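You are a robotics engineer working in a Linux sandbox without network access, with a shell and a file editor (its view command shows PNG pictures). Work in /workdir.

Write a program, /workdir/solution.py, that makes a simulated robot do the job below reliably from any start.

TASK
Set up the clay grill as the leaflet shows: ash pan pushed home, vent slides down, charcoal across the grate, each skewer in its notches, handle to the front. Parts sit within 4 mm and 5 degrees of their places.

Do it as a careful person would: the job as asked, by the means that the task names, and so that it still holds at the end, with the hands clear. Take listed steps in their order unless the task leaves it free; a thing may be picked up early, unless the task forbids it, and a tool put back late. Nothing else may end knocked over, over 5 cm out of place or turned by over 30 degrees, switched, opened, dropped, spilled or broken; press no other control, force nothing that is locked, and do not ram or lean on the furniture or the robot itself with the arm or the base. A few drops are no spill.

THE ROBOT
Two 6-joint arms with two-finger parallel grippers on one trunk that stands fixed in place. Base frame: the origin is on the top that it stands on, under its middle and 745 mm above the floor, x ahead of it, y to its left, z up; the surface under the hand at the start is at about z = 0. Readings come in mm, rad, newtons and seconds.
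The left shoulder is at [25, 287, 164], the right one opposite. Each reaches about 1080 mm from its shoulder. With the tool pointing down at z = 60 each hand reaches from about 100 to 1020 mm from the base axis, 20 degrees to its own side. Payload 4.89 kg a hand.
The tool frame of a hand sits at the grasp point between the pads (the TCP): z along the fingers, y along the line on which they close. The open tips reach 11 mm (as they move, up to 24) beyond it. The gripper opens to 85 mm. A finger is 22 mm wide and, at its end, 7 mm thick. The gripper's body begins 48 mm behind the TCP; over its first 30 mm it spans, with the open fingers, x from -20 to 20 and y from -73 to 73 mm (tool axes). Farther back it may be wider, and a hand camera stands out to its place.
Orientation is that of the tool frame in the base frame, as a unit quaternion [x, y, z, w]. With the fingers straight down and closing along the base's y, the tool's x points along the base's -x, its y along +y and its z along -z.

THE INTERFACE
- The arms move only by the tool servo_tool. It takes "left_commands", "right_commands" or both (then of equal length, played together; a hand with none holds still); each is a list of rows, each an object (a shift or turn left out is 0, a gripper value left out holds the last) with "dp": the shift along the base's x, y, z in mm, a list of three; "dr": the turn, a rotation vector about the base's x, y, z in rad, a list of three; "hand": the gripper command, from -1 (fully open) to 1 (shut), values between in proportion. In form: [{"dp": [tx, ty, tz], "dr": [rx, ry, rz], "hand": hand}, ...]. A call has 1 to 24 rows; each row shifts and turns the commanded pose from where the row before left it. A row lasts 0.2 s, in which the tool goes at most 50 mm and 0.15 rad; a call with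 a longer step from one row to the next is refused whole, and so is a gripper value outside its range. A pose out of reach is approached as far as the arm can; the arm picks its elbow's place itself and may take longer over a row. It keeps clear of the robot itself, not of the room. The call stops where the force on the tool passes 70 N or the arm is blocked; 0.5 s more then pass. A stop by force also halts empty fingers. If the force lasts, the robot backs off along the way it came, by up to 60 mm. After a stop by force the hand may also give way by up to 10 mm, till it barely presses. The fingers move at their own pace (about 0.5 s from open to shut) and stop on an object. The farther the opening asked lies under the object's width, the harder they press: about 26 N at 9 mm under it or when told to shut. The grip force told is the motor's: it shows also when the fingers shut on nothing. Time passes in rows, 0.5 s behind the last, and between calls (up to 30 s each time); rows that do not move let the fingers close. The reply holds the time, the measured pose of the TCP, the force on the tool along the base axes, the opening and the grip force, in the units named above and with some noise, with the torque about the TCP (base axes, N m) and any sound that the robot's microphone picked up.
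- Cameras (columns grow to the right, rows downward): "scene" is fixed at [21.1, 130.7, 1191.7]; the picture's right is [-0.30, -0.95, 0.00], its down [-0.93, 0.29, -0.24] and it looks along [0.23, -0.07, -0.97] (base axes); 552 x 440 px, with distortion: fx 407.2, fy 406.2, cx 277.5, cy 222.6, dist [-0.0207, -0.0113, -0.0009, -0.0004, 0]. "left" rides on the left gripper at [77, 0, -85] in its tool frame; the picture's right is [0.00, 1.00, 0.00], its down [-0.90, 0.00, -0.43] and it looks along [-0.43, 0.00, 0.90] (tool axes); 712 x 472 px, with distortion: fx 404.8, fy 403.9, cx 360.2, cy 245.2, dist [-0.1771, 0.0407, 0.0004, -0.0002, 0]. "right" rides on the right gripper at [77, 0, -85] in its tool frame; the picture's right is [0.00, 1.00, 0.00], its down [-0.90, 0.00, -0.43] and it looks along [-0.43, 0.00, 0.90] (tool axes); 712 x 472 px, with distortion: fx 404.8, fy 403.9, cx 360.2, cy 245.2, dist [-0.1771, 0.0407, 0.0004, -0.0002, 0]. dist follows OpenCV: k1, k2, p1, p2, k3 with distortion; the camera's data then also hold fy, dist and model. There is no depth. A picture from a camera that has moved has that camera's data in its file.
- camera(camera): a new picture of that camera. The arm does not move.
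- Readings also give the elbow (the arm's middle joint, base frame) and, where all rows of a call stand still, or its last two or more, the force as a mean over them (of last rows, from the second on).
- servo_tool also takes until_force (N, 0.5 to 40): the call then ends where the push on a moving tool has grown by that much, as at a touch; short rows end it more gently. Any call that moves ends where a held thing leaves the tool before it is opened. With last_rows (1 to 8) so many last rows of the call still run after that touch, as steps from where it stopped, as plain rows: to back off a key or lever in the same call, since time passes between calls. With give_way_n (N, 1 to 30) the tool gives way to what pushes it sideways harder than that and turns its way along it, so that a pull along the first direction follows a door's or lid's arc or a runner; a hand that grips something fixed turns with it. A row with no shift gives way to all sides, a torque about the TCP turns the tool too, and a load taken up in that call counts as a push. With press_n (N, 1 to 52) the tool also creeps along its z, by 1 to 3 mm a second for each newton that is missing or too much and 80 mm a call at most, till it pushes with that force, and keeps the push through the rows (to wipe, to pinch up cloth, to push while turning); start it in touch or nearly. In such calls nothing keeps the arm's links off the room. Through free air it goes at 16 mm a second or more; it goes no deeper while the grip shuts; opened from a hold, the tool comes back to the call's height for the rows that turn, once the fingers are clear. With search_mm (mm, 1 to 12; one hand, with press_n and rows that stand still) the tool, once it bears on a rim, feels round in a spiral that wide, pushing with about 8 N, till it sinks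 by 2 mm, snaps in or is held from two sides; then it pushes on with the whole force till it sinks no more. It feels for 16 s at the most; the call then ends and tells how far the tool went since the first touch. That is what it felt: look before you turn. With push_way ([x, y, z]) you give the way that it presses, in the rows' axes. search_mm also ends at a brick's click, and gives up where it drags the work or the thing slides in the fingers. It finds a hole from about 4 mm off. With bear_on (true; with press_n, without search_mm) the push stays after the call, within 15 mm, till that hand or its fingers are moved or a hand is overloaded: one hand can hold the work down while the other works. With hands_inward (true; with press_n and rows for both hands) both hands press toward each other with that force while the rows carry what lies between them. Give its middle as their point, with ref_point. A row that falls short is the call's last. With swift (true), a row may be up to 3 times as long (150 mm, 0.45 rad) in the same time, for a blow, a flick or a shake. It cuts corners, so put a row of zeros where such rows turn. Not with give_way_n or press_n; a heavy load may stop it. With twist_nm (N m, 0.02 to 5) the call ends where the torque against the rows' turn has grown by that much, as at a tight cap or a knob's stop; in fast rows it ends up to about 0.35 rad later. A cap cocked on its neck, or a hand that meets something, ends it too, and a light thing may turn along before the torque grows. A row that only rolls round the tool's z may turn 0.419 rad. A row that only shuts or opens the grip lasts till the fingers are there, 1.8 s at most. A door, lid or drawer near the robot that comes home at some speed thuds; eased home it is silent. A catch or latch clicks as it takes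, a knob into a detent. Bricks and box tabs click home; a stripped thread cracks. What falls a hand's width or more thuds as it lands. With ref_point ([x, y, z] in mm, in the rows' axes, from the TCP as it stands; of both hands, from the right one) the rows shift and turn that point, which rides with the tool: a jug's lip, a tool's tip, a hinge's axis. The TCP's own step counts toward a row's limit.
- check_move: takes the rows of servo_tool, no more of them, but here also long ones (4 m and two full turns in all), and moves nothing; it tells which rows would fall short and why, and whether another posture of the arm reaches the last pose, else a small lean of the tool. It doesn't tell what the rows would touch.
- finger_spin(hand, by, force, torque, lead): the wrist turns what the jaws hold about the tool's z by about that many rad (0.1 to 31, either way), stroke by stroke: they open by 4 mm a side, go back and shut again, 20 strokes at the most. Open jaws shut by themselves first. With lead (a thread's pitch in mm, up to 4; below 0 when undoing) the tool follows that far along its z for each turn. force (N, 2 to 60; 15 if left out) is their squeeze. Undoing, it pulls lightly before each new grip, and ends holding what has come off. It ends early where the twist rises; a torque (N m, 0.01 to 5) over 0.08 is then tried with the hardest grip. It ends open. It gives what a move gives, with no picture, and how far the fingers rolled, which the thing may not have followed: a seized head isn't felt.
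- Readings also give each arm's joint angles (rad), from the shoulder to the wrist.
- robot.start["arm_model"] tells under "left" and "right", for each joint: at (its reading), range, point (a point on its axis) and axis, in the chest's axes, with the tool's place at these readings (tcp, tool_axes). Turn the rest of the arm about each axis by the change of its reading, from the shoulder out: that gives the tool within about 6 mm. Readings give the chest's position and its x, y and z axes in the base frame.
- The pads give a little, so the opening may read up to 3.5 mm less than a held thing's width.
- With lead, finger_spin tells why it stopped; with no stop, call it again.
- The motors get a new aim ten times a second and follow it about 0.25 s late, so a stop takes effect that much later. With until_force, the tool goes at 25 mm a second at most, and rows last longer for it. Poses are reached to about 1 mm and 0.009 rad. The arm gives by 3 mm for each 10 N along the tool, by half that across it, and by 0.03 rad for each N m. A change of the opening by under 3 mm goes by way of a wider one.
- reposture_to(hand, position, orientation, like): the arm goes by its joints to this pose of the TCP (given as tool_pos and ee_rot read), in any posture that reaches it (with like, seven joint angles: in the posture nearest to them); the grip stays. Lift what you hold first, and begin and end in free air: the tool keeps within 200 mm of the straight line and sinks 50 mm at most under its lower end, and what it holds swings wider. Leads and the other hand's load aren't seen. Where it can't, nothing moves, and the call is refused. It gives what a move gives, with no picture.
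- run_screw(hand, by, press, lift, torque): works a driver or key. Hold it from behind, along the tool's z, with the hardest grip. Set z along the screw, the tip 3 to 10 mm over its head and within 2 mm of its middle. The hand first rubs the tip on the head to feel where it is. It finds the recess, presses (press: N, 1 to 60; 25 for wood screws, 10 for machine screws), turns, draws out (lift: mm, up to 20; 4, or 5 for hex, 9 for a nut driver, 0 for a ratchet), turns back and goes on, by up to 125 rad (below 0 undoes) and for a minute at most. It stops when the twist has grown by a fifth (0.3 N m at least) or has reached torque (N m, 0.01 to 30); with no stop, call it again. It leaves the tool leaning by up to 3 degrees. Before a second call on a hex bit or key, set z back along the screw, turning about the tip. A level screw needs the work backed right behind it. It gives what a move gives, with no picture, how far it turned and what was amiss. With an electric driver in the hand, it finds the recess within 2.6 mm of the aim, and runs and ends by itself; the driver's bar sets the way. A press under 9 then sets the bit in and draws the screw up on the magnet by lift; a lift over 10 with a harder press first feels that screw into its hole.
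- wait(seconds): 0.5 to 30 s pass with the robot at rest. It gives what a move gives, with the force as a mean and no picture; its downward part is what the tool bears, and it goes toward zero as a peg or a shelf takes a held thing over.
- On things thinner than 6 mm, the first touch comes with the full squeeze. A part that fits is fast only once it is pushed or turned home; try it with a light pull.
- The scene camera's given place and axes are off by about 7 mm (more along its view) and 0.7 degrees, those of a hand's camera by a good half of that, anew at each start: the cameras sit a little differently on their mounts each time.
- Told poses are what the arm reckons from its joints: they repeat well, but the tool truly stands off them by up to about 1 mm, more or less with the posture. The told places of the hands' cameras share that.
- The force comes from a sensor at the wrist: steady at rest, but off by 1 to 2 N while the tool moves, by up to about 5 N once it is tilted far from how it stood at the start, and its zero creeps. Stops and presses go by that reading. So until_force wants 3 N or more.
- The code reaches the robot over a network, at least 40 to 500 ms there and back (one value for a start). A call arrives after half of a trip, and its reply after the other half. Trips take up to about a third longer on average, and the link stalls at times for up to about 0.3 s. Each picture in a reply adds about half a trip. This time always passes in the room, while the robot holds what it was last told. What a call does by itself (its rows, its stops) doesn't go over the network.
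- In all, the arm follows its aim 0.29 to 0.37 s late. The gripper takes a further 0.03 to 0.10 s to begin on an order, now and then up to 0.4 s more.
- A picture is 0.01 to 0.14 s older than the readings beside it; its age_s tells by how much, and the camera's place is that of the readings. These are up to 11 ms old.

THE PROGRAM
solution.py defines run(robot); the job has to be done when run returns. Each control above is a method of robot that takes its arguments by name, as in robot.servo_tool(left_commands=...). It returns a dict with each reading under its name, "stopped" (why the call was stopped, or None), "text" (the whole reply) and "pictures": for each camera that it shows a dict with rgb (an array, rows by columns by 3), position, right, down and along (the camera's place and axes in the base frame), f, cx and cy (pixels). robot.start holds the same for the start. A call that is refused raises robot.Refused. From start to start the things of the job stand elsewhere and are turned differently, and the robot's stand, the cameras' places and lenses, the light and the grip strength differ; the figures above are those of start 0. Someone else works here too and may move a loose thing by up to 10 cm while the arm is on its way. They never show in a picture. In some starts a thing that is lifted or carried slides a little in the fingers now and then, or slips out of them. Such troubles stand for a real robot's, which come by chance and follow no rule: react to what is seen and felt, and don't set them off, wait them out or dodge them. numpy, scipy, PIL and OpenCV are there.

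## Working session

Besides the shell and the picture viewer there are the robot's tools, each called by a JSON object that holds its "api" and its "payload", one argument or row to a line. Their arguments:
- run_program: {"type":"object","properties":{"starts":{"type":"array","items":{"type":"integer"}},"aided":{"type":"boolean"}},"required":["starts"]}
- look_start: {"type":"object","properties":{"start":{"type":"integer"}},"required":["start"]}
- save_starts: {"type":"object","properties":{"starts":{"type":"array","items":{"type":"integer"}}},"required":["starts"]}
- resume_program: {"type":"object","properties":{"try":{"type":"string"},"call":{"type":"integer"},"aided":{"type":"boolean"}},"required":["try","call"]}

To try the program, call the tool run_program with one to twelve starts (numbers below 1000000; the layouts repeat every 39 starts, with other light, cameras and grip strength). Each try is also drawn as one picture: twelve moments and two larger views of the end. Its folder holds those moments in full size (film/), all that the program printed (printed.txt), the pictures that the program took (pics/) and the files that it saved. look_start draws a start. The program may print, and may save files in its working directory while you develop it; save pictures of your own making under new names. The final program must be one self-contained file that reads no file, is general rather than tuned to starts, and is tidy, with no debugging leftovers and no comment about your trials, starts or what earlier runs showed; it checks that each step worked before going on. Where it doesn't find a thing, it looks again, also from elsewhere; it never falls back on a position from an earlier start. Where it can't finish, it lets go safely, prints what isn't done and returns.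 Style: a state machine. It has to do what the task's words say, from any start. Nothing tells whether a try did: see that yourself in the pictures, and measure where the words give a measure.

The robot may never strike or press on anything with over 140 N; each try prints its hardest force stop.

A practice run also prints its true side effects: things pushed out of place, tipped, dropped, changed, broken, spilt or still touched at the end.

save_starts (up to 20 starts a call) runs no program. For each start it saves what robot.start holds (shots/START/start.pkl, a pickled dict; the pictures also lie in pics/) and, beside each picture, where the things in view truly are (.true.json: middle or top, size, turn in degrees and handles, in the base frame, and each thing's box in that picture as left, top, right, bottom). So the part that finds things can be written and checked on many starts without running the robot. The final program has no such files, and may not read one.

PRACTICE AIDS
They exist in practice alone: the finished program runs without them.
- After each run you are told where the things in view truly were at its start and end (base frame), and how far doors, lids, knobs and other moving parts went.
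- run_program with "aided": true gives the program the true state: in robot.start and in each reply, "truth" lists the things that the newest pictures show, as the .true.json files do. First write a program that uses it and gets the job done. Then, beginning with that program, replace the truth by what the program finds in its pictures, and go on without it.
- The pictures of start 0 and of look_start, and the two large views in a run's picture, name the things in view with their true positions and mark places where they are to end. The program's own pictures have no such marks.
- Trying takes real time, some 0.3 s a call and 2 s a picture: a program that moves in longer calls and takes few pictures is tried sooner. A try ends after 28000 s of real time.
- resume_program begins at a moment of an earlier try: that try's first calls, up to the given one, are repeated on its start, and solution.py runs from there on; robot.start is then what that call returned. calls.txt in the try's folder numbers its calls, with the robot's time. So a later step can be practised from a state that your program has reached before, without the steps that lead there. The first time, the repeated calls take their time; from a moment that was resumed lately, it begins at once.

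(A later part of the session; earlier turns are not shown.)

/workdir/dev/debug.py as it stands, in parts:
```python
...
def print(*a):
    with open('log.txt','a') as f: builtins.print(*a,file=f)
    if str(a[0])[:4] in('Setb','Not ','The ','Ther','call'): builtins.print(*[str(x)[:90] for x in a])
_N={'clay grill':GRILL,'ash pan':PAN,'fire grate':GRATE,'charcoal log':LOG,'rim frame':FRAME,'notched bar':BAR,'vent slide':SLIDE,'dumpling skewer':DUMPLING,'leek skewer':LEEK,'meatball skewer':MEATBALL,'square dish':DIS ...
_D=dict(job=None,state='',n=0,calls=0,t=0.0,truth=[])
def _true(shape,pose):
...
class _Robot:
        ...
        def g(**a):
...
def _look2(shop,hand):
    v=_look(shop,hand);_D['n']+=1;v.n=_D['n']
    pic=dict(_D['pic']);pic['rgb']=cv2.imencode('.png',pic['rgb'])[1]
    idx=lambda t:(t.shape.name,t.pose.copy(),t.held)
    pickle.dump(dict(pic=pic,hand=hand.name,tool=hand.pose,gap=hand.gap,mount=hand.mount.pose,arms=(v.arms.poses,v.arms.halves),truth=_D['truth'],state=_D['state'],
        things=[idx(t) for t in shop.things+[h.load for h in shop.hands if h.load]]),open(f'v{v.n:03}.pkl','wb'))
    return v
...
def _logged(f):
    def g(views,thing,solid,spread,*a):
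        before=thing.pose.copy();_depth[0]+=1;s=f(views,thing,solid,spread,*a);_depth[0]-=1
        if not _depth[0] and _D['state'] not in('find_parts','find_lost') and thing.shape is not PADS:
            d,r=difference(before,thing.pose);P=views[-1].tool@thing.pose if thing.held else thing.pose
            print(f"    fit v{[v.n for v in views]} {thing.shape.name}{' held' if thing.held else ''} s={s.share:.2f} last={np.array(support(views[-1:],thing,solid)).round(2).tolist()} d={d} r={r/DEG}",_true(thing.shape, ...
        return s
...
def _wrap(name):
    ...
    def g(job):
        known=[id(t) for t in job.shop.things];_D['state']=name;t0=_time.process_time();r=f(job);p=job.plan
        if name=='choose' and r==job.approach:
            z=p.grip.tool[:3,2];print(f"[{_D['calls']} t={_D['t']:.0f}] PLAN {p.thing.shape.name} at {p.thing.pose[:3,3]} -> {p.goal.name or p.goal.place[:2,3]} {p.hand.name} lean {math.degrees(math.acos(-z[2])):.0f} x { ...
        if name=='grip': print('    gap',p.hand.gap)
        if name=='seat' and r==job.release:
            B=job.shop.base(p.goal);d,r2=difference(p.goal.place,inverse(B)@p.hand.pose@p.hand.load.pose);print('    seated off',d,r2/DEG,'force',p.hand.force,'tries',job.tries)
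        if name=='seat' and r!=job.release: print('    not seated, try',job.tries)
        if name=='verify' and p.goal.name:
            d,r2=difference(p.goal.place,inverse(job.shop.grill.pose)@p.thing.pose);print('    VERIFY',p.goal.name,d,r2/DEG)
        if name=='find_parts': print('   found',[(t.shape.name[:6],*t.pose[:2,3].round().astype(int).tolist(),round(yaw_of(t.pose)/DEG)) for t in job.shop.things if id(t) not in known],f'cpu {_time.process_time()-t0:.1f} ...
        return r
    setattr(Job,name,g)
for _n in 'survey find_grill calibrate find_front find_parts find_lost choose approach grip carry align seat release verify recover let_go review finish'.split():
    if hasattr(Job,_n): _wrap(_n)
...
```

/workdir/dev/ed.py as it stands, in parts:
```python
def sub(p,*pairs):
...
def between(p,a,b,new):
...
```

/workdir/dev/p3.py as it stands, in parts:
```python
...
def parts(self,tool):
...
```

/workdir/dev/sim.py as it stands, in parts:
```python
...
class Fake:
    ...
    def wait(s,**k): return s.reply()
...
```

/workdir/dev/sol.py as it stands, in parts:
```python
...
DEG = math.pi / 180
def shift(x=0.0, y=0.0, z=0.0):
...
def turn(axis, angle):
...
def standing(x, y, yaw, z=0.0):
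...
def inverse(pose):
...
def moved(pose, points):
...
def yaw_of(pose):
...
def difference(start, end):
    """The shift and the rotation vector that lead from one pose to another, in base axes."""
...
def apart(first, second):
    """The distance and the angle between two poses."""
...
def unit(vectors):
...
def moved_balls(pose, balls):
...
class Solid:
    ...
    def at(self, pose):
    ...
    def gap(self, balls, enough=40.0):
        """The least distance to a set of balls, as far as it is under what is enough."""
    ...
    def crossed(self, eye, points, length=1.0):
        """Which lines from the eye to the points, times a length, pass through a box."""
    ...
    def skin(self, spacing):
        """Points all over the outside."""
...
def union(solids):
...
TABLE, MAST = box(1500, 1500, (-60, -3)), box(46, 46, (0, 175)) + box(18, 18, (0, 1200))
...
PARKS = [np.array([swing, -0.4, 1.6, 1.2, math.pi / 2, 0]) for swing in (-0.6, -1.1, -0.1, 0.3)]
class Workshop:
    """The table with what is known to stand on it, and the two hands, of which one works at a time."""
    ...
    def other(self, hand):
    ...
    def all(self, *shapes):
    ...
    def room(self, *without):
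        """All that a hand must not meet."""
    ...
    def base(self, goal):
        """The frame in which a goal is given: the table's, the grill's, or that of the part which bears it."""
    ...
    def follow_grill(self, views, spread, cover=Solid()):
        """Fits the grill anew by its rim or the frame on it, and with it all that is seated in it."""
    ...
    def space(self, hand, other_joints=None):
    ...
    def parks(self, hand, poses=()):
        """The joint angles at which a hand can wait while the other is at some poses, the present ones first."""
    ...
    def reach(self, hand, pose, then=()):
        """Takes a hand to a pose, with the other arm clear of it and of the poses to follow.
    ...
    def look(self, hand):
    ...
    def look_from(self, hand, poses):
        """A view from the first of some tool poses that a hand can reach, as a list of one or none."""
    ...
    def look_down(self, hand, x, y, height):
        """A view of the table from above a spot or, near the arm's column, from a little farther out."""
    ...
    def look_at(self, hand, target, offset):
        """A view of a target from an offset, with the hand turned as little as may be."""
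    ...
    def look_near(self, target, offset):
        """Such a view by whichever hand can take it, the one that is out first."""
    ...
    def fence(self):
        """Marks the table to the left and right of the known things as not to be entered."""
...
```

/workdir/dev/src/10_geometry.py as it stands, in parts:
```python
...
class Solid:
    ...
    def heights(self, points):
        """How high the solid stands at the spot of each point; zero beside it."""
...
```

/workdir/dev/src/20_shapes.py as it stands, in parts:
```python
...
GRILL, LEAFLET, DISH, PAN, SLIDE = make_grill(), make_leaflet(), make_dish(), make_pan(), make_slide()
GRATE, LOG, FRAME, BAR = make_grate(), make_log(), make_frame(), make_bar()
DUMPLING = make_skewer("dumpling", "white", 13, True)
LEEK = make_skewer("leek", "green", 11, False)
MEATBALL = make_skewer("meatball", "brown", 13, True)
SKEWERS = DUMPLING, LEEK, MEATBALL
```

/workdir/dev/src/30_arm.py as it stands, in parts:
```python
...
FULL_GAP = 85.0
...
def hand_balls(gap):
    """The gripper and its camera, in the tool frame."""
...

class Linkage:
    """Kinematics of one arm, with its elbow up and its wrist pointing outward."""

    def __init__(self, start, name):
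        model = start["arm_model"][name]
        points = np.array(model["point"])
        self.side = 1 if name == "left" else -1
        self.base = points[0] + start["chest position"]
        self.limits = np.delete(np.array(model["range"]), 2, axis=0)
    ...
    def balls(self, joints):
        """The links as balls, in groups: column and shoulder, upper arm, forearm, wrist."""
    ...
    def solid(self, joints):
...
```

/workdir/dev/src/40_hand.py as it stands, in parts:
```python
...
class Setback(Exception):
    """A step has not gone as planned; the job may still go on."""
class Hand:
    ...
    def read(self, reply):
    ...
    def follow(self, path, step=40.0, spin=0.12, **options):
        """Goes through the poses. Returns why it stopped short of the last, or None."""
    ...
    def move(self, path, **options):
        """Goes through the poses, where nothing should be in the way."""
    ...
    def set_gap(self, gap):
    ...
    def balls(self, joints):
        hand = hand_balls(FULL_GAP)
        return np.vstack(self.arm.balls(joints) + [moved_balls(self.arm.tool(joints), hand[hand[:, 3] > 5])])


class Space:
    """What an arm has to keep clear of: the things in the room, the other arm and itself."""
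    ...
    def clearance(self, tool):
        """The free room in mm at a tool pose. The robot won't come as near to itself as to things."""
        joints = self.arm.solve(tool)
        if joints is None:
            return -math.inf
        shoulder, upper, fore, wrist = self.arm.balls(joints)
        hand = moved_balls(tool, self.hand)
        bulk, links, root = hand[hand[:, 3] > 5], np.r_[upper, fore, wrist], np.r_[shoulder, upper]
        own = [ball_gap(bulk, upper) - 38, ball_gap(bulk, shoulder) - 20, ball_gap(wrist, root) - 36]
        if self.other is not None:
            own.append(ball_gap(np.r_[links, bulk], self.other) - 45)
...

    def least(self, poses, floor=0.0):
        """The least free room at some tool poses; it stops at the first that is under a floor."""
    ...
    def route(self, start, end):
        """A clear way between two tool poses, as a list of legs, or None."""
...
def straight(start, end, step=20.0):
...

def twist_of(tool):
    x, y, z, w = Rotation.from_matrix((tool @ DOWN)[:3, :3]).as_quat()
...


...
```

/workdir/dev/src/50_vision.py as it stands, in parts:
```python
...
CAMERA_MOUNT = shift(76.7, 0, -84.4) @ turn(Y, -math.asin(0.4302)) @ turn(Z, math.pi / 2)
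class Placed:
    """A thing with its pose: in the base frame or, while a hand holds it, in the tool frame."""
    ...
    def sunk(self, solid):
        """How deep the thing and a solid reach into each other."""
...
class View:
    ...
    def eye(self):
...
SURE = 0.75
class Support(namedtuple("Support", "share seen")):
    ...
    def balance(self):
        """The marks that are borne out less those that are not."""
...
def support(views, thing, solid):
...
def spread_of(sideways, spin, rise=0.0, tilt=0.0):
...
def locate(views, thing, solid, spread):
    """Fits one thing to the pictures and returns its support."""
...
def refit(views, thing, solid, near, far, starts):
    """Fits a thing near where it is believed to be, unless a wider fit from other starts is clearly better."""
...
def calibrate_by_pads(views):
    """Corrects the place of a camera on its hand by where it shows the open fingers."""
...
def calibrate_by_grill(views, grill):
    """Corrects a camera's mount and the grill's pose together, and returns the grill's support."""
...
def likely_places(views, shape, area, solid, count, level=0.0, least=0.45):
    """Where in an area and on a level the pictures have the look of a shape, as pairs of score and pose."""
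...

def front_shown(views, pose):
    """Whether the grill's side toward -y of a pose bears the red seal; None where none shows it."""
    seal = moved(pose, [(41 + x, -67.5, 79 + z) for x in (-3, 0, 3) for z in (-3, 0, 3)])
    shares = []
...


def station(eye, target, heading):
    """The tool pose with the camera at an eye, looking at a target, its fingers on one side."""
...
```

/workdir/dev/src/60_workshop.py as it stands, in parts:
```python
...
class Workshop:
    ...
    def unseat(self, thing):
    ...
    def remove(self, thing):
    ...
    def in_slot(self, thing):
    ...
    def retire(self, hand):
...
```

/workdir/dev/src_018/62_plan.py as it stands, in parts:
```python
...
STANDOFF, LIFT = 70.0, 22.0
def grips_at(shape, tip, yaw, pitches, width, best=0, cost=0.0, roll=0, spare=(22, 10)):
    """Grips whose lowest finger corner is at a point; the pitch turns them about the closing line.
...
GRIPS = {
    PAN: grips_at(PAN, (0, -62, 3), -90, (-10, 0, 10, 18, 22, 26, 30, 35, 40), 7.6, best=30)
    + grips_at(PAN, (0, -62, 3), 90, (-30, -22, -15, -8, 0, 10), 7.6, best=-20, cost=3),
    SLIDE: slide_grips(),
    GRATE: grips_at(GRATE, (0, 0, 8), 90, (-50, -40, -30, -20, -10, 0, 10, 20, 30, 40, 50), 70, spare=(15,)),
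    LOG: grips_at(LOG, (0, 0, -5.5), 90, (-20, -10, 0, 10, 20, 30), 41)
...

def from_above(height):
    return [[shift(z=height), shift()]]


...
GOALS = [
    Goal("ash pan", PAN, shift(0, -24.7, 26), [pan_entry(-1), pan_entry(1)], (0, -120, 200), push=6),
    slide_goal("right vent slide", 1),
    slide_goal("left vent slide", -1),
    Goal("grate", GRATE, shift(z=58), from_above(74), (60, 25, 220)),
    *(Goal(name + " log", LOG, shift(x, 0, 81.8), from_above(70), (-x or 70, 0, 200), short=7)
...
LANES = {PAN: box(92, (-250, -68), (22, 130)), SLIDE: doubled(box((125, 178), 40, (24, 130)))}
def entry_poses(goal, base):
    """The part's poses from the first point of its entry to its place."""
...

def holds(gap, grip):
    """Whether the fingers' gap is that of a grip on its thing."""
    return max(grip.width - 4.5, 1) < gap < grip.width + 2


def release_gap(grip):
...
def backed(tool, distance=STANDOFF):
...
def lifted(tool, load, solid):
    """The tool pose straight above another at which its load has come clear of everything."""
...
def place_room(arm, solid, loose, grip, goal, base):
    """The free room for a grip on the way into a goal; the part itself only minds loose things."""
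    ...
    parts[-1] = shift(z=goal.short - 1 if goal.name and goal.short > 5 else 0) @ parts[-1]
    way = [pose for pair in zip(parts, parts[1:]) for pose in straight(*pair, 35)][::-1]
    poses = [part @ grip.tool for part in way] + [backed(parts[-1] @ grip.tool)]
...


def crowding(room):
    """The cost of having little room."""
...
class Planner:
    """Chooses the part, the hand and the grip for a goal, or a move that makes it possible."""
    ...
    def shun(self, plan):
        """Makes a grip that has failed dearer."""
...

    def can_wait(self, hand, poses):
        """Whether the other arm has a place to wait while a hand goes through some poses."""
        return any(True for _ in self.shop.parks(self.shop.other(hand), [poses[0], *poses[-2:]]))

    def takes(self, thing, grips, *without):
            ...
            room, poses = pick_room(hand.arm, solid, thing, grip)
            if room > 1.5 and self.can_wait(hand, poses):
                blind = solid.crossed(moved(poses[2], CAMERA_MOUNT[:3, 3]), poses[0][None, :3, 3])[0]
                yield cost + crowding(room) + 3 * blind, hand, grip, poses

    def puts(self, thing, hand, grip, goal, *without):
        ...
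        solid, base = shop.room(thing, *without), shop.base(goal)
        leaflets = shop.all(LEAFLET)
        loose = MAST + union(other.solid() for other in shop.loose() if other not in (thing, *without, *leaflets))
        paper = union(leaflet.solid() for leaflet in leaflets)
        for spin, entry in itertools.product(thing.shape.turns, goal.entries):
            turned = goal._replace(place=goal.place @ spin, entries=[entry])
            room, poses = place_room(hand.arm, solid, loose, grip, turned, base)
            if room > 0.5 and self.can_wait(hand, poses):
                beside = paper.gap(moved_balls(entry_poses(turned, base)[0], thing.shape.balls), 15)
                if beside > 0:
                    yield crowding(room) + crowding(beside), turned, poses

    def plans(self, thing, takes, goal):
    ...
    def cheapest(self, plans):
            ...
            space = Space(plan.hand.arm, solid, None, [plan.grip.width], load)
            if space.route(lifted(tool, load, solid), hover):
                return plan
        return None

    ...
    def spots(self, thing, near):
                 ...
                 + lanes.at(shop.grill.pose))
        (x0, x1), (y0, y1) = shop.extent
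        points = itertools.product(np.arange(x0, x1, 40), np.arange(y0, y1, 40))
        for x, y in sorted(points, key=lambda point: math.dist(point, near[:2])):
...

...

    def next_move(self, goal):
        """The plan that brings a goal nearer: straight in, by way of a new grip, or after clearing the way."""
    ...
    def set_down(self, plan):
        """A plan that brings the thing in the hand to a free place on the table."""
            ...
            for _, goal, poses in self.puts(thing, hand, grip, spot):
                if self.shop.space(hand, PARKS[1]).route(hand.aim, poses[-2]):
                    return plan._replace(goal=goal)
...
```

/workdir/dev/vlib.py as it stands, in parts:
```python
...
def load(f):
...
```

```bash
cd /workdir/dev; python3 - <<'E'
from ed import *
sub('src/50_vision.py',
('''def front_shown(''','''def settled(shape, pose, bed):
    """The pose in which a thing comes to rest when it is let down level onto a solid."""
    level = standing(*pose[:2, 3], yaw_of(pose))
    points = moved(level, shape.solid.skin(4.0))
    needs = bed.heights(points) - points[:, 2]
    plane = np.c_[np.ones(len(points)), points[:, :2] - pose[:2, 3]]
    rise, *slope = linprog(plane.mean(0), -plane, -needs, bounds=[(0, None), (-0.6, 0.6), (-0.6, 0.6)]).x
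    return shift(*pose[:2, 3], rise) @ turn(np.arctan([slope[1], -slope[0], 0]), 1) @ turn(Z, yaw_of(pose))


def hunt(views, shape, seeds, solid, bed):
    """A thing of a shape that has come to lie on or against others near one of some poses, as a list of one or none."""
    found = []
    for seed in seeds:
        thing = Placed(shape, settled(shape, seed, bed))
        fit = locate(views, thing, solid, spread_of(4, 5, 2.5, 2.5))
        if fit.share > SURE and thing.sunk(bed + TABLE) < 3:
            found.append((fit.balance(), thing))
    return [max(found, key=lambda pair: pair[0])[1]] if found else []


def front_shown('''))
p='src/62_plan.py'
sub(p,
('''def from_above(height):''','''# The shut fingers beside the leaflet's left or right edge, half way up.
PUSH_GAP = 10.0
PUSHES = {side: grips_at(LEAFLET, (side * (223.5 + PUSH_GAP), -1, 125), 90, (-15, 0, -30), 0, spare=(0,))
          for side in (-1, 1)}


def from_above(height):'''),
('''def holds(gap, grip):
    """Whether the fingers' gap is that of a grip on its thing."""
    return max(grip.width - 4.5, 1) < gap < grip.width + 2
''','''def fits(gap, grip):
    """Whether the fingers' gap is that of a grip on its thing."""
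    return max(grip.width - 3.5, 1) < gap < grip.width + 2
'''),
('''    def can_wait(self, hand, poses):
        """Whether the other arm has a place to wait while a hand goes through some poses."""
        return any(True for _ in self.shop.parks(self.shop.other(hand), [poses[0], *poses[-2:]]))
''','''    def bother(self, hand, poses):
        """The cost of keeping the other arm clear while a hand goes through some poses; None where it can't be."""
        joints = next(self.shop.parks(self.shop.other(hand), [poses[0], *poses[-2:]]), None)
        return None if joints is None else 4 * (joints[0] > PARKS[0][0])
'''),
('''            if room > 1.5 and self.can_wait(hand, poses):
                blind = solid.crossed(moved(poses[2], CAMERA_MOUNT[:3, 3]), poses[0][None, :3, 3])[0]
                yield cost + crowding(room) + 3 * blind, hand, grip, poses
''','''            if room > 1.5 and (bother := self.bother(hand, poses)) is not None:
                blind = solid.crossed(moved(poses[2], CAMERA_MOUNT[:3, 3]), poses[0][None, :3, 3])[0]
                yield cost + crowding(room) + bother + 3 * blind, hand, grip, poses
'''),
('''        leaflets = shop.all(LEAFLET)
        loose = MAST + union(other.solid() for other in shop.loose() if other not in (thing, *without, *leaflets))
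        paper = union(leaflet.solid() for leaflet in leaflets)
''','''        loose = MAST + union(other.solid() for other in shop.loose() if other not in (thing, *without))
'''),
('''            if room > 0.5 and self.can_wait(hand, poses):
                beside = paper.gap(moved_balls(entry_poses(turned, base)[0], thing.shape.balls), 15)
                if beside > 0:
                    yield crowding(room) + crowding(beside), turned, poses
''','''            if room > 0.5 and (bother := self.bother(hand, poses)) is not None:
                yield crowding(room) + bother, turned, poses
'''),
('''            if space.route(lifted(tool, load, solid), hover):
''','''            if self.shop.in_slot(plan.thing) or space.route(lifted(tool, load, solid), hover):
'''),
('''        (x0, x1), (y0, y1) = shop.extent
''','''        (x0, y0), (x1, y1) = (200, shop.extent[0, 1]), shop.extent[1] - (60, 0)
'''),
('''    def next_move(self, goal):''','''    def push_needed(self):
        """The side from which the leaflet has to be pushed to leave the ash pan's lane, and how far."""
        grill, leaflet = self.shop.grill, self.shop.leaflet
        side = math.copysign(1, moved(inverse(leaflet.pose), grill.pose[:3, 3])[0])
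        lane = LANES[PAN].at(inverse(leaflet.pose) @ grill.pose)
        return side, next((far for far in range(0, 60, 3)
                           if lane.gap(moved_balls(shift(-side * far), LEAFLET.balls)) > 0), 60)

    def next_move(self, goal):'''),
('''                if self.shop.space(hand, PARKS[1]).route(hand.aim, poses[-2]):''','''                if self.shop.space(hand, PARKS[1]).route(hand.aim, poses[-2]):'''))
E
cat > src/70_job.py <<'E'


# -------------------------------------------------------------------------- the state machine

PARTS = Counter([FRAME, PAN, GRATE, LOG, LOG, LOG, BAR, BAR, DISH, *SKEWERS, SLIDE, SLIDE])
WHOLE_TABLE = (0, 820), (-880, 680)
SURVEY = [(520, 30), (230, 30), (230, 330), (520, 330)], [(520, -570), (230, -570), (230, -270), (520, -270)]
ALL_ROUND = (0, 0, 420), (-100, 0, 320), (50, 87, 320), (50, -87, 320)
HELD_FAST = np.array([0.8, 0.5, 0.2, 0.15 * DEG, 0.25 * DEG, 0.4 * DEG])
HELD_SLID = np.array([3.5, 0.8, 3.5, 0.4 * DEG, 4.5 * DEG, 1.0 * DEG])
SLIPS = [turn(Y, tip * DEG) @ shift(z=sink) for tip in (0, -9, 9, -20, 20) for sink in (0, 7)]
JOLTS = [shift(x, y, z) for x, y in ((0, 0), (8, 0), (-8, 0), (0, 8), (0, -8)) for z in (0, 9)]
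PROBES = (0, 0), (0, 0), (1.3, 0), (-1.3, 0), (0, 1.3), (0, -1.3)
LONGEST_PUSH = 42.0
PATIENCE = 30


def around(point, reach):
    return (point[0] - reach, point[0] + reach), (point[1] - reach, point[1] + reach)


class Job:
    """Each state is a method that does one thing, checks it and returns the next state."""

    def __init__(self, robot):
        self.robot = robot
        self.shop = Workshop(robot)
        self.planner = Planner(self.shop)
        self.views, self.leads, self.lookouts = [], [], []
        self.plan, self.tries, self.setbacks, self.pushed = None, 0, 0, 0.0
        self.rejected, self.doubts = Counter(), []
        self.surveyed = self.reviewed = False

    def run(self):
        state = self.survey
        while state:
            try:
                state = state()
            except (Setback, self.robot.Refused) as trouble:
                print("Setback:", trouble)
                self.setbacks += 1
                if self.setbacks > PATIENCE + 3:
                    break
                state = self.recover
        undone = [goal.name for goal in GOALS if goal.name not in self.shop.seated or goal.name in self.doubts]
        print("Not done: " + ", ".join(undone) if undone else "The grill is set up.")

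    # ---- getting to know the table

    def survey(self):
        """Pictures the whole table from above."""
        shop = self.shop
        self.views = [view for hand, spots in zip(shop.hands, SURVEY) for spot in spots
                      for view in shop.look_down(hand, *spot, 480)]
        return self.find_grill

    def views_of(self, hand):
        return [view for view in self.views if view.mount is hand.mount]

    def find_grill(self):
        """Finds the two tall things, so that the hands can come lower."""
        shop = self.shop
        for hand in shop.hands:
            calibrate_by_pads(self.views_of(hand))
        shop.things = []
        area = WHOLE_TABLE
        for shape in (GRILL, LEAFLET):
            found = likely_places(self.views, shape, area, shop.solid(), 1)
            if not found:
                raise Setback(f"the {shape.name} is not to be seen")
            shop.things.append(Placed(shape, found[0][1]))
            x, y = found[0][1][:2, 3]
            area = (x - 150, x + 450), (y - 550, y + 600)
        shop.grill, shop.leaflet = shop.things
        shop.fence()
        return self.calibrate

    def calibrate(self):
        """Learns how each camera sits on its hand, from close views of the grill's rim."""
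        shop, views = self.shop, list(self.views)
        for hand in shop.hands[::-1]:
            top, close = shop.grill.pose[:3, 3] + 115 * Z, []
            for heading, height in ((-1.3, 240), (0, 190), (1.3, 240)):
                way = np.array([math.cos(heading), math.sin(heading), 0])
                poses = [station(top - 40 * way + (height + more) * Z, top + 45 * way, heading) for more in (0, 60)]
                close += shop.look_from(hand, poses)
            if calibrate_by_grill(self.views_of(hand) + close, shop.grill) < 0.7:
                raise Setback("the grill is not where it was seen")
            views += close
        locate(views, shop.leaflet, shop.grill.solid(), spread_of(3, 1))
        return self.find_front

    def find_front(self):
        """Tells the grill's front from its back by the seal over the slot."""
        shop, grill = self.shop, self.shop.grill
        if grill.pose[0, 1] < 0:
            grill.pose = grill.pose @ turn(Z, math.pi)
        front = front_shown(self.views, grill.pose)
        for far in (130, 190):
            if front is None:
                views = shop.look_near(moved(grill.pose, SEAL), [260 * Z - far * grill.pose[:3, 1]])
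                front = front_shown(views, grill.pose)
        if front is None:
            raise Setback("the grill's near side is not to be seen")
        if not front:
            grill.pose = grill.pose @ turn(Z, math.pi)
        return self.find_parts

    def missing(self):
        return PARTS - Counter(thing.shape for thing in self.shop.things)

    def search(self, views, area):
        """Adds those of the missing parts to what is known that some views show standing in an area."""
        shop, middle = self.shop, self.shop.grill.pose[1, 3]
        area = np.clip(area, [[0], [middle - 640]], [[850], [middle + 600]])
        for shape, count in self.missing().items() if views else ():
            shop.things += search(views, shape, area, shop.solid(), count, shop.ground)

    def plan_sweep(self):
        """Lists the spots from above which the cameras see all of the table, ever more closely."""
        middle = self.shop.grill.pose[1, 3]
        self.lookouts = [(hand, x, middle + hand.arm.side * far, height)
                         for height in (480, 400, 330) for hand in self.shop.hands
                         for far in np.arange(0.3 * height, 560, 0.6 * height)
                         for x in np.arange(220, 700, 0.55 * height)]

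    def find_parts(self):
        """Looks for the parts in the survey's views, together and one by one."""
        self.search(self.views, around(self.shop.grill.pose[:2, 3], 700))
        for view in self.views:
            self.search([view], around(view.eye(), 300))
        self.surveyed = True
        self.plan_sweep()
        return self.take_stock

    def take_stock(self):
        """Where a part is missing, looks first where it was lost and then all over the table."""
        self.leads = [lead for lead in self.leads if lead.shape in self.missing()]
        if self.leads:
            return self.inspect
        if self.lookouts and set(self.missing()) - {DISH}:
            return self.sweep
        self.shop.fence()
        return self.choose

    def sweep(self):
        for view in self.shop.look_down(*self.lookouts.pop(0)):
            self.search([view], around(view.eye(), 300))
        return self.take_stock

    def lose(self, thing):
        if thing in self.shop.things:
            self.shop.remove(thing)
        self.leads.append(thing)
        self.plan_sweep()

    def inspect(self):
        """Looks from all round at the place where a part was lost, and at what it may have struck."""
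        shop, lead = self.shop, self.leads.pop()
        spot = lead.pose[:3, 3] * (1, 1, 0)
        views, area = shop.look_near(spot, ALL_ROUND), around(spot, 220)
        shop.follow_grill(views, 2)
        self.search(views, area)
        for shape in self.missing() if views else ():
            seeds = [pose for level in (0, 64, 118)
                     for _, pose in likely_places(views, shape, area, shop.solid(), 3, level, 0.3)]
            seeds += [lead.pose] * (shape is lead.shape)
            shop.things += hunt(views, shape, seeds, shop.solid(), shop.bed())
        self.recheck(views, spot)
        return self.take_stock

    def recheck(self, views, spot):
        """Measures the parts near a spot anew; a seated one counts as loose where it is clearly seen out of place."""
        shop = self.shop
        for thing in shop.loose(*GRIPS):
            if thing.solid().distance(spot[None])[0] < 150:
                self.measure(views, thing, shop.solid(thing), 2.5)
        for goal in GOALS:
            thing = shop.seated.get(goal.name)
            if thing and goal.name not in self.doubts:
                copy = Placed(thing.shape, thing.pose)
                share, seen = self.gauge(views, copy, shop.solid(thing))
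                if seen > 40 and share > 0.8 and self.flaw(copy, goal, 1.3):
                    print("Moved:", self.flaw(copy, goal))
                    thing.pose = copy.pose
                    shop.unseat(thing)
                elif seen > 100 and share < 0.45:
                    self.lose(thing)

    # ---- putting one part in its place

    def choose(self):
        """Plans the next move toward the leaflet's first open step."""
        shop = self.shop
        goal = next((goal for goal in GOALS if goal.name not in shop.seated), None)
        if goal is None:
            return self.finish if self.reviewed else self.review
        if goal.shape is PAN and self.pushed < LONGEST_PUSH and self.planner.push_needed()[1]:
            return self.make_room
        place = (shop.base(goal) @ goal.place)[:3, 3]
        almost = [thing for thing in shop.loose(goal.shape) if math.dist(thing.pose[:3, 3], place) < 12]
        self.plan = None if almost and self.rejected[goal.name] > 3 else self.planner.next_move(goal)
        self.tries, self.reviewed = 0, False
        if self.plan:
            return self.approach
        if almost:
            shop.seated[goal.name] = almost[0]
            self.doubts.append(goal.name)
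            return self.choose
        print(f"There is no way to bring the {goal.name} to its place." if shop.loose(goal.shape)
              else f"The {goal.name} is not to be seen.")
        return self.finish

    def make_room(self):
        """Pushes the leaflet a little to the side, where it stands in the ash pan's way."""
        shop, leaflet = self.shop, self.shop.leaflet
        side, far = self.planner.push_needed()
        far = min(far + 4, LONGEST_PUSH - self.pushed)
        self.pushed += far
        hands = sorted(shop.hands, key=lambda hand: math.dist(hand.arm.base, leaflet.pose[:3, 3]))
        for hand, push in itertools.product(hands, PUSHES[side]):
            start, end = (leaflet.pose @ shift(-side * way) @ push.tool for way in (0, PUSH_GAP + far))
            if Space(hand.arm, shop.room(leaflet), None, [0]).least([start, end]) < 5:
                continue
            if shop.reach(hand, shift(z=80) @ start @ shift(y=-30 * side * push.tool[0, 1]), [start, end]):
                hand.set_gap(0)
                hand.move([start], step=15, until_force=5)
                hand.follow([end], step=3, until_force=8)
                edge = moved(leaflet.pose, (side * 210, 0, 130))
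                leaflet.pose = leaflet.pose @ shift(-side * max(0, apart(start, hand.pose)[0] - PUSH_GAP))
                hand.move([start, shift(z=80) @ start], step=15)
                hand.set_gap(FULL_GAP)
                views = shop.look_near(edge, [leaflet.pose[:3, :3] @ (0, far, 300) for far in (-60, -200)])
                locate(views, leaflet, shop.solid(leaflet), spread_of(3, 2))
                break
        return self.choose

    def measure(self, views, thing, solid, sideways):
        """Fits a loose thing anew. Where the newest view doesn't bear it out, it is lost."""
        tilted = thing.pose[2, 2] < 0.9999
        locate(views, thing, solid, spread_of(sideways, sideways * (40 / thing.shape.radius + 0.12), 0.3 + tilted, tilted))
        share, seen = support(views[-1:], thing, solid)
        if seen > 20 and share < 0.55:
            self.lose(thing)
        return thing in self.shop.things

    def approach(self):
        """Brings the hand before the thing and measures it anew, from afar and from close by."""
        shop, (_, thing, hand, grip, _, poses) = self.shop, self.plan
        hand.set_gap(FULL_GAP)
        if not any(shop.reach(hand, backed(thing.pose @ grip.tool, distance), poses)
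                   for distance in (STANDOFF + 0.7 * thing.shape.radius, STANDOFF)):
            raise Setback(f"there is no way to the {thing.shape.name}")
        views = [shop.look(hand)]
        if self.measure(views, thing, shop.solid(thing), 2.5):
            hand.set_gap(grip.opening)
            hand.move([backed(thing.pose @ grip.tool, 34)])
            if self.measure(views + [shop.look(hand)], thing, shop.solid(thing), 1.25):
                return self.grip
        raise Setback(f"the {thing.shape.name} is not where it was seen")

    def grip(self):
        """Takes hold of the thing and lifts it clear."""
        shop, (_, thing, hand, grip, *_) = self.shop, self.plan
        tool = thing.pose @ grip.tool
        if hand.follow([backed(tool, 28), tool], step=5, until_force=7) and apart(hand.pose, tool)[0] > 3:
            raise Setback(f"the fingers have met something before the {thing.shape.name}")
        hand.set_gap(0)
        if not fits(hand.gap, grip):
            self.lose(thing)
            raise Setback(f"the fingers read {hand.gap} mm on the {thing.shape.name}")
        hand.load = Placed(thing.shape, inverse(hand.aim) @ thing.pose, held=True)
        shop.remove(thing)
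        if shop.in_slot(thing):
            self.withdraw()
        else:
            hand.move([lifted(hand.aim, hand.load.balls(), shop.room())], step=10)
        return self.carry

    def entry(self):
        """The tool poses that take the held part along its entry."""
        hand, goal = self.plan.hand, self.plan.goal
        return [pose @ inverse(hand.load.pose) for pose in entry_poses(goal, self.shop.base(goal))]

    def withdraw(self):
        """Takes the held part back along its entry, from where it has got to."""
        hand, entry = self.plan.hand, self.entry()
        way = [pose for pair in zip(entry, entry[1:]) for pose in straight(*pair, 6)[:-1]]
        passed = np.argmin([apart(pose, hand.pose)[0] for pose in way])
        hand.move(way[:max(passed, 1)][::-1], step=12)

    def carry(self):
        if not self.shop.reach(self.plan.hand, self.entry()[0], self.entry()):
            raise Setback(f"there is no way to carry the {self.plan.goal.shape.name}")
        return self.align if self.plan.goal.name else self.seat

    def align(self):
        """Measures the part in the hand and the grill under it, until the part stands true before its entry."""
        shop, (_, thing, hand, grip, goal, _) = self.shop, self.plan
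        for _ in range(3):
            views, believed = [shop.look(hand)], hand.load.pose
            starts = [slip @ believed for slip in SLIPS]
            if not fits(hand.gap, grip) or refit(views, hand.load, shop.solid(), HELD_FAST, HELD_SLID, starts).share < 0.6:
                hand.load.pose = believed
                raise Setback(f"the {thing.shape.name} is no longer held as it was taken")
            shop.follow_grill(views, 0.6, hand.load.solid().at(hand.pose))
            held = grip._replace(tool=inverse(hand.load.pose))
            if place_room(hand.arm, shop.room(), MAST, held, goal, shop.base(goal))[0] < -3:
                raise Setback(f"the {thing.shape.name} has slid too far in the fingers")
            distance, angle = apart(hand.aim, self.entry()[0])
            hand.move(self.entry()[:1], step=8, spin=0.05)
            if distance < 2.5 and angle < 2 * DEG:
                break
        return self.seat

    def seat(self):
        """Moves the part along its entry until it meets something, which should be its place.

        The move ends sooner where the fingers' knuckles would shove the grill.
        """
        shop, (_, thing, hand, grip, goal, _) = self.shop, self.plan
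        probe = shift(*shop.base(goal)[:3, :2] @ PROBES[self.tries])
        *way, home = [probe @ pose for pose in self.entry()]
        inward = unit(home[:3, 3] - way[-1][:3, 3])
        near, beyond = (shift(*depth * inward) @ home for depth in (-goal.short - 6, 3.5))
        end = next((pose for pose in straight(beyond, near, 0.5)
                    if shop.grill.solid().gap(moved_balls(pose, bulk_of(hand_balls(grip.width)))) > 1.2), near)
        if not hand.follow([*way, near], step=4, until_force=goal.push):
            hand.follow([end], step=1.5, until_force=goal.push)
        if not hand.holds():
            raise Setback(f"the {thing.shape.name} has left the fingers")
        short = (home[:3, 3] - hand.pose[:3, 3]) @ inward
        if short < goal.short or not goal.name:
            return self.release
        self.tries += 1
        self.withdraw()
        if self.tries == len(PROBES):
            raise Setback(f"the {thing.shape.name} stays {short:.0f} mm short of its place")
        return self.align

    def release(self):
        """Lets go of the part and draws the hand back."""
        shop, (_, thing, hand, grip, goal, _) = self.shop, self.plan
        thing.pose = shop.base(goal) @ goal.place
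        hand.load = None
        shop.things.append(thing)
        hand.set_gap(release_gap(grip))
        hand.move([backed(hand.aim, 25)], step=8)
        hand.move([backed(hand.aim, STANDOFF - 25)])
        hand.set_gap(FULL_GAP)
        return self.verify if goal.name else self.sight_grill

    def verify(self):
        """Looks from two sides whether the part sits in its place; else it counts as loose again."""
        shop, (_, thing, hand, _, goal, _) = self.shop, self.plan
        views = [shop.look(hand)]
        views += shop.look_at(hand, thing.pose[:3, 3], shop.grill.pose[:3, :3] @ goal.seen_from)
        grill = shop.follow_grill(views, 3)
        thing.pose = shop.base(goal) @ goal.place
        if grill.seen > 60 and grill.share < 0.5 or self.gauge(views, thing, shop.solid(thing)).share < 0.6:
            self.lose(thing)
            raise Setback(f"the {goal.name} is not seen in its place")
        if self.flaw(thing, goal):
            self.rejected[goal.name] += 1
            raise Setback(self.flaw(thing, goal))
        shop.seated[goal.name] = thing
        return self.choose

    def gauge(self, views, thing, solid):
        """Fits a part that should sit where it is believed to, but may stand proud or askew."""
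        starts = [jolt @ thing.pose for jolt in JOLTS]
        return refit(views, thing, solid, spread_of(1.2, 1, 0.3, 0.2), spread_of(3, 3, 3, 2), starts)

    def flaw(self, thing, goal, lenience=1.0):
        """How far a part is off its place, in words; None where it sits well."""
        place = self.shop.base(goal) @ goal.place
        step, spin = min((difference(place, thing.pose @ spin) for spin in thing.shape.turns),
                         key=lambda pair: np.linalg.norm(pair[1]))
        angle = np.linalg.norm(spin) / DEG
        if max(math.hypot(*step[:2]) / 3.2, abs(step[2]) / 3.5, angle / 4) > lenience:
            return f"the {goal.name} lies {np.linalg.norm(step):.0f} mm and {angle:.0f} degrees off its place"
        return None

    def review(self):
        """Looks over the finished grill once more."""
        shop = self.shop
        spot = shop.grill.pose[:3, 3] + 60 * Z
        views = shop.look_near(spot, ALL_ROUND[1:])
        shop.follow_grill(views, 2)
        self.recheck(views, spot)
        self.reviewed = True
        return self.take_stock

    # ---- after a setback

    def recover(self):
        """Sets down what a hand still holds, or frees the hand and looks again."""
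        shop = self.shop
        reply = self.robot.wait(seconds=1)
        for hand in shop.hands:
            hand.read(reply)
            hand.aim = hand.pose
        if self.plan:
            self.planner.shun(self.plan)
            hand = self.plan.hand
            if hand.load and hand.holds():
                plan = self.planner.set_down(self.plan) if self.setbacks < PATIENCE else None
                self.plan, self.tries = plan or self.plan, 0
                return self.carry if plan else self.let_go
        return self.free_hand

    def let_go(self):
        """Lowers what a hand holds until it rests on something."""
        hand = self.plan.hand
        lowest = moved(hand.pose @ hand.load.pose, hand.load.shape.balls[:, :3])[:, 2].min()
        hand.follow([shift(z=-lowest - 3) @ hand.aim], step=4, until_force=4)
        return self.free_hand

    def free_hand(self):
        """Opens the working hand and draws it back from the things."""
        if self.plan:
            (_, thing, hand, grip, *_), self.plan = self.plan, None
            if hand.load:
                thing.pose, hand.load = hand.pose @ hand.load.pose, None
                self.lose(thing)
            if hand.gap < release_gap(grip):
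                hand.set_gap(release_gap(grip))
            if self.shop.space(hand).clearance(backed(hand.aim)) > self.shop.space(hand).clearance(hand.aim):
                hand.follow([backed(hand.aim)], step=15)
            hand.set_gap(FULL_GAP)
        if self.setbacks >= PATIENCE:
            return self.finish
        return self.sight_grill if self.surveyed else self.survey

    def sight_grill(self):
        """Makes sure of the grill's place, for it may have been shifted."""
        shop = self.shop
        views = shop.look_near(shop.grill.pose[:3, 3], [(0, 0, 420)])
        shop.follow_grill(views, 3, far=105)
        return self.take_stock

    def finish(self):
        """Takes both hands out of the way."""
        for hand in self.shop.hands:
            self.shop.retire(hand)
        return None


def run(robot):
    Job(robot).run()
E
python3 - <<'E'
from ed import *
sub('src/30_arm.py',('''class Linkage:''','''def bulk_of(balls):
    """A hand's balls without those of the finger pads."""
    return balls[balls[:, 3] > 5]


class Linkage:'''))
sub('src/40_hand.py',('''        hand = hand_balls(FULL_GAP)
        return np.vstack(self.arm.balls(joints) + [moved_balls(self.arm.tool(joints), hand[hand[:, 3] > 5])])''',
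'''        hand = moved_balls(self.arm.tool(joints), bulk_of(hand_balls(FULL_GAP)))
        return np.vstack(self.arm.balls(joints) + [hand])'''),
('hand[hand[:, 3] > 5], np.r_[upper','bulk_of(hand), np.r_[upper'))
sub('src/50_vision.py',('''    seal = moved(pose, [(41 + x, -67.5, 79 + z) for x in (-3, 0, 3) for z in (-3, 0, 3)])''','''    seal = moved(pose, [SEAL + (x, 0, z) for x in (-3, 0, 3) for z in (-3, 0, 3)])'''))
sub('src/20_shapes.py',('''SKEWERS = DUMPLING, LEEK, MEATBALL''','''SKEWERS = DUMPLING, LEEK, MEATBALL
SEAL = np.array([41, -67.5, 79])'''))
E
./build.sh; cd /workdir/dev; python3 -c "
from sol import *
print({k:[(g.tool[:3,3].round(1),g.tool[:3,1].round(2),g.tool[:3,2].round(2)) for g in v] for k,v in PUSHES.items()})"
```

```text
{-1: [(array([-233.5,   -4.4,  150.1]), array([-1.,  0.,  0.]), array([ 0.  ,  0.26, -0.97])), (array([-233.5,   -1. ,  149. ]), array([-1.,  0.,  0.]), array([ 0.,  0., -1.])), (array([-233.5,   -7.5,  149.8]), array([-1.,  0.,  0.]), array([ 0.  ,  0.5 , -0.87]))], 1: [(array([233.5,  -4.4, 150.1]), array([-1.,  0.,  0.]), array([ 0.  ,  0.26, -0.97])), (array([233.5,  -1. , 149. ]), array([-1.,  0.,  0.]), array([ 0.,  0., -1.])), (array([233.5,  -7.5, 149.8]), array([-1.,  0.,  0.]), array([ 0.  ,  0.5 , -0.87]))]}
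```

```bash
cd /workdir/dev; python3 - <<'E'
from ed import *
p='src/70_job.py'
sub(p,
('shift(z=80) @ start @ shift(y=-30 * side * push.tool[0, 1]), [start, end])','shift(z=80) @ start, [start, end])'),
('''            seeds = [pose for level in (0, 64, 118)
                     for _, pose in likely_places(views, shape, area, shop.solid(), 3, level, 0.3)]
            seeds += [lead.pose] * (shape is lead.shape)
            shop.things += hunt(views, shape, seeds, shop.solid(), shop.bed())
''','''            shop.things += self.hunt(views, shape, area, lead)
'''),
('''    def recheck(self, views, spot):''','''    def hunt(self, views, shape, area, lead):
        """A part that has come to lie on others or is stuck on its way in, as a list of one or none."""
        shop = self.shop
        solid, bed = shop.solid(), shop.bed()
        seeds = [pose for level in (0, 64, 118) for _, pose in likely_places(views, shape, area, solid, 3, level, 0.3)]
        starts = [(settled(shape, seed, bed), bed) for seed in seeds + [lead.pose]]
        for goal in GOALS:
            if goal.shape is shape and goal.name not in shop.seated:
                entry = entry_poses(goal, shop.base(goal))
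                starts += [(pose, shop.bed(shop.grill, *shop.all(FRAME))) for pose in along(entry, 10)]
        found = []
        for start, obstacle in starts:
            thing = Placed(shape, start)
            fit = locate(views, thing, solid, spread_of(4, 5, 2.5, 2.5))
            if fit.share > SURE and thing.sunk(obstacle + TABLE) < 3:
                found.append((fit.balance(), thing))
        return [max(found, key=lambda pair: pair[0])[1]] if found else []

    def recheck(self, views, spot):'''),
('''        self.plan = None if almost and self.rejected[goal.name] > 3 else self.planner.next_move(goal)
''','''        if almost and not self.flaw(almost[0], goal):
            shop.seated[goal.name] = almost[0]
            return self.choose
        self.plan = None if almost and self.rejected[goal.name] > 3 else self.planner.next_move(goal)
'''),
('''        way = [pose for pair in zip(entry, entry[1:]) for pose in straight(*pair, 6)[:-1]]
''','''        way = along(entry, 6)[:-1]
'''))
between('src/50_vision.py','def hunt(','def front_shown(','')
sub('src/40_hand.py',('''def twist_of(''','''def along(poses, step):
    """Poses at most a step apart on the way through some others."""
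    return poses[:1] + [pose for pair in zip(poses, poses[1:]) for pose in straight(*pair, step)[1:]]


def twist_of('''))
sub('src/62_plan.py',('way = [pose for pair in zip(parts, parts[1:]) for pose in straight(*pair, 35)][::-1]','way = along(parts, 35)[::-1]'))
sub('debug.py',
("for _n in 'survey find_grill calibrate find_front find_parts find_lost choose approach grip carry align seat release verify recover let_go review finish'.split():",
 "for _n in 'survey find_grill calibrate find_front find_parts inspect sweep make_room sight_grill free_hand choose approach grip carry align seat release verify recover let_go review finish'.split():"),
("not in('find_parts','find_lost')","not in('find_parts','sweep') and not _D.get('quiet')"),
("        if name=='find_parts': print(","        if name in('inspect','sweep','make_room','review','sight_grill'): print(f\"[{_D['calls']} t={_D['t']:.0f}] {name} up to v{_D['n']}\",[f'{t.shape.name} {_true(t.shape,t.pose)}' for t in job.shop.things if id(t) not in known],[s.name for s in job.missing()])\n        if name in('find_parts','inspect'): print("),
("if str(a[0])[:4] in('Setb','Not ','The ','Ther','call')","if str(a[0])[:4] in('Setb','Not ','The ','Ther','call','Move','DROP')"),
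("things=[idx(t)","joints={h.name:h.joints for h in shop.hands},seated={k:shop.things.index(t) for k,t in shop.seated.items()},lead=_D.get('lead'),things=[idx(t)"),
("def run(robot):","""def _quiet(name):
    f=getattr(Job,name)
    def g(*a):
        _D['quiet']=1
        try: return f(*a)
        finally: _D['quiet']=0
    setattr(Job,name,g)
_quiet('hunt');_quiet('search')
_lose=Job.lose
def _lose2(job,t): _D['lead']=(t.shape.name,t.pose.copy());_lose(job,t)
Job.lose=_lose2
def run(robot):"""))
E
grep -n "along" src/*.py | grep -v '"""' | cut -c1-140
```

```text
src/10_geometry.py:198:    along = unit(end - start)
src/10_geometry.py:199:    side = np.cross(along, across)
src/10_geometry.py:200:    side = unit(side if np.linalg.norm(side) > 0.1 else np.cross(along, Y))
src/10_geometry.py:202:    pose[:3, :3] = np.c_[np.cross(side, along), side, along]
src/30_arm.py:78:        upper, fore, along = (math.sin(lean) * out + math.cos(lean) * Z for lean in leans)
src/30_arm.py:85:        tool_x = -math.cos(joints[5]) * along - math.sin(joints[5]) * aside
src/30_arm.py:86:        tool = shift(*(wrist + self.offset * inward + self.wrist * along + self.hand * tool_z))
src/30_arm.py:88:        return elbow, wrist, inward, along, tool
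src/30_arm.py:105:        along = math.sin(lean) * out + math.cos(lean) * Z
src/30_arm.py:106:        wrist = centre - self.wrist * along
src/30_arm.py:118:                         math.atan2(-tool_x @ aside, -tool_x @ along)])
src/30_arm.py:127:        elbow, wrist, inward, along, tool = self.skeleton(joints)
src/30_arm.py:129:        centre = corner + self.wrist * along
src/30_arm.py:135:                (corner - 10 * along, centre + 10 * along, 41),
src/40_hand.py:197:def along(poses, step):
src/50_vision.py:40:        axes = Rotation.from_matrix(np.c_[picture["right"], picture["down"], picture["along"]])
src/50_vision.py:167:        along = view.project(points + ways)[0] - pixels
src/50_vision.py:168:        self.weights = rows[:, 7] * (np.linalg.norm(along, axis=1) * rows[:, 6] / 4).clip(0, 1)
src/50_vision.py:169:        along = unit(along)
src/50_vision.py:170:        across = along[:, ::-1] * (-1, 1)
src/50_vision.py:181:            self.measure(view.rgb, along)
src/50_vision.py:183:    def measure(self, rgb, along):
src/50_vision.py:186:        profile = sum(sample(rgb, line + step * along[:, None]) for step in (-2.4, -1.2, 0, 1.2, 2.4)) / 5
src/50_vision.py:204:        return self.weights @ np.take_along_axis(table, columns, axis=1)
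src/50_vision.py:214:        return (np.take_along_axis(table, best, axis=1)[:, 0] for table in (misses, trust))
src/50_vision.py:398:    along = unit(np.subtract(target, eye))
src/50_vision.py:399:    right = unit(np.cross([math.cos(heading), math.sin(heading), 0], along))
src/50_vision.py:401:    camera[:3, :3] = np.c_[right, np.cross(along, right), along]
src/62_plan.py:14:    With yaw 0 they close along y, the camera on the side of -x, and a pitch above 0 leans the
src/62_plan.py:150:    way = along(parts, 35)[::-1]
src/70_job.py:178:                starts += [(pose, shop.bed(shop.grill, *shop.all(FRAME))) for pose in along(entry, 10)]
src/70_job.py:306:        way = along(entry, 6)[:-1]
```

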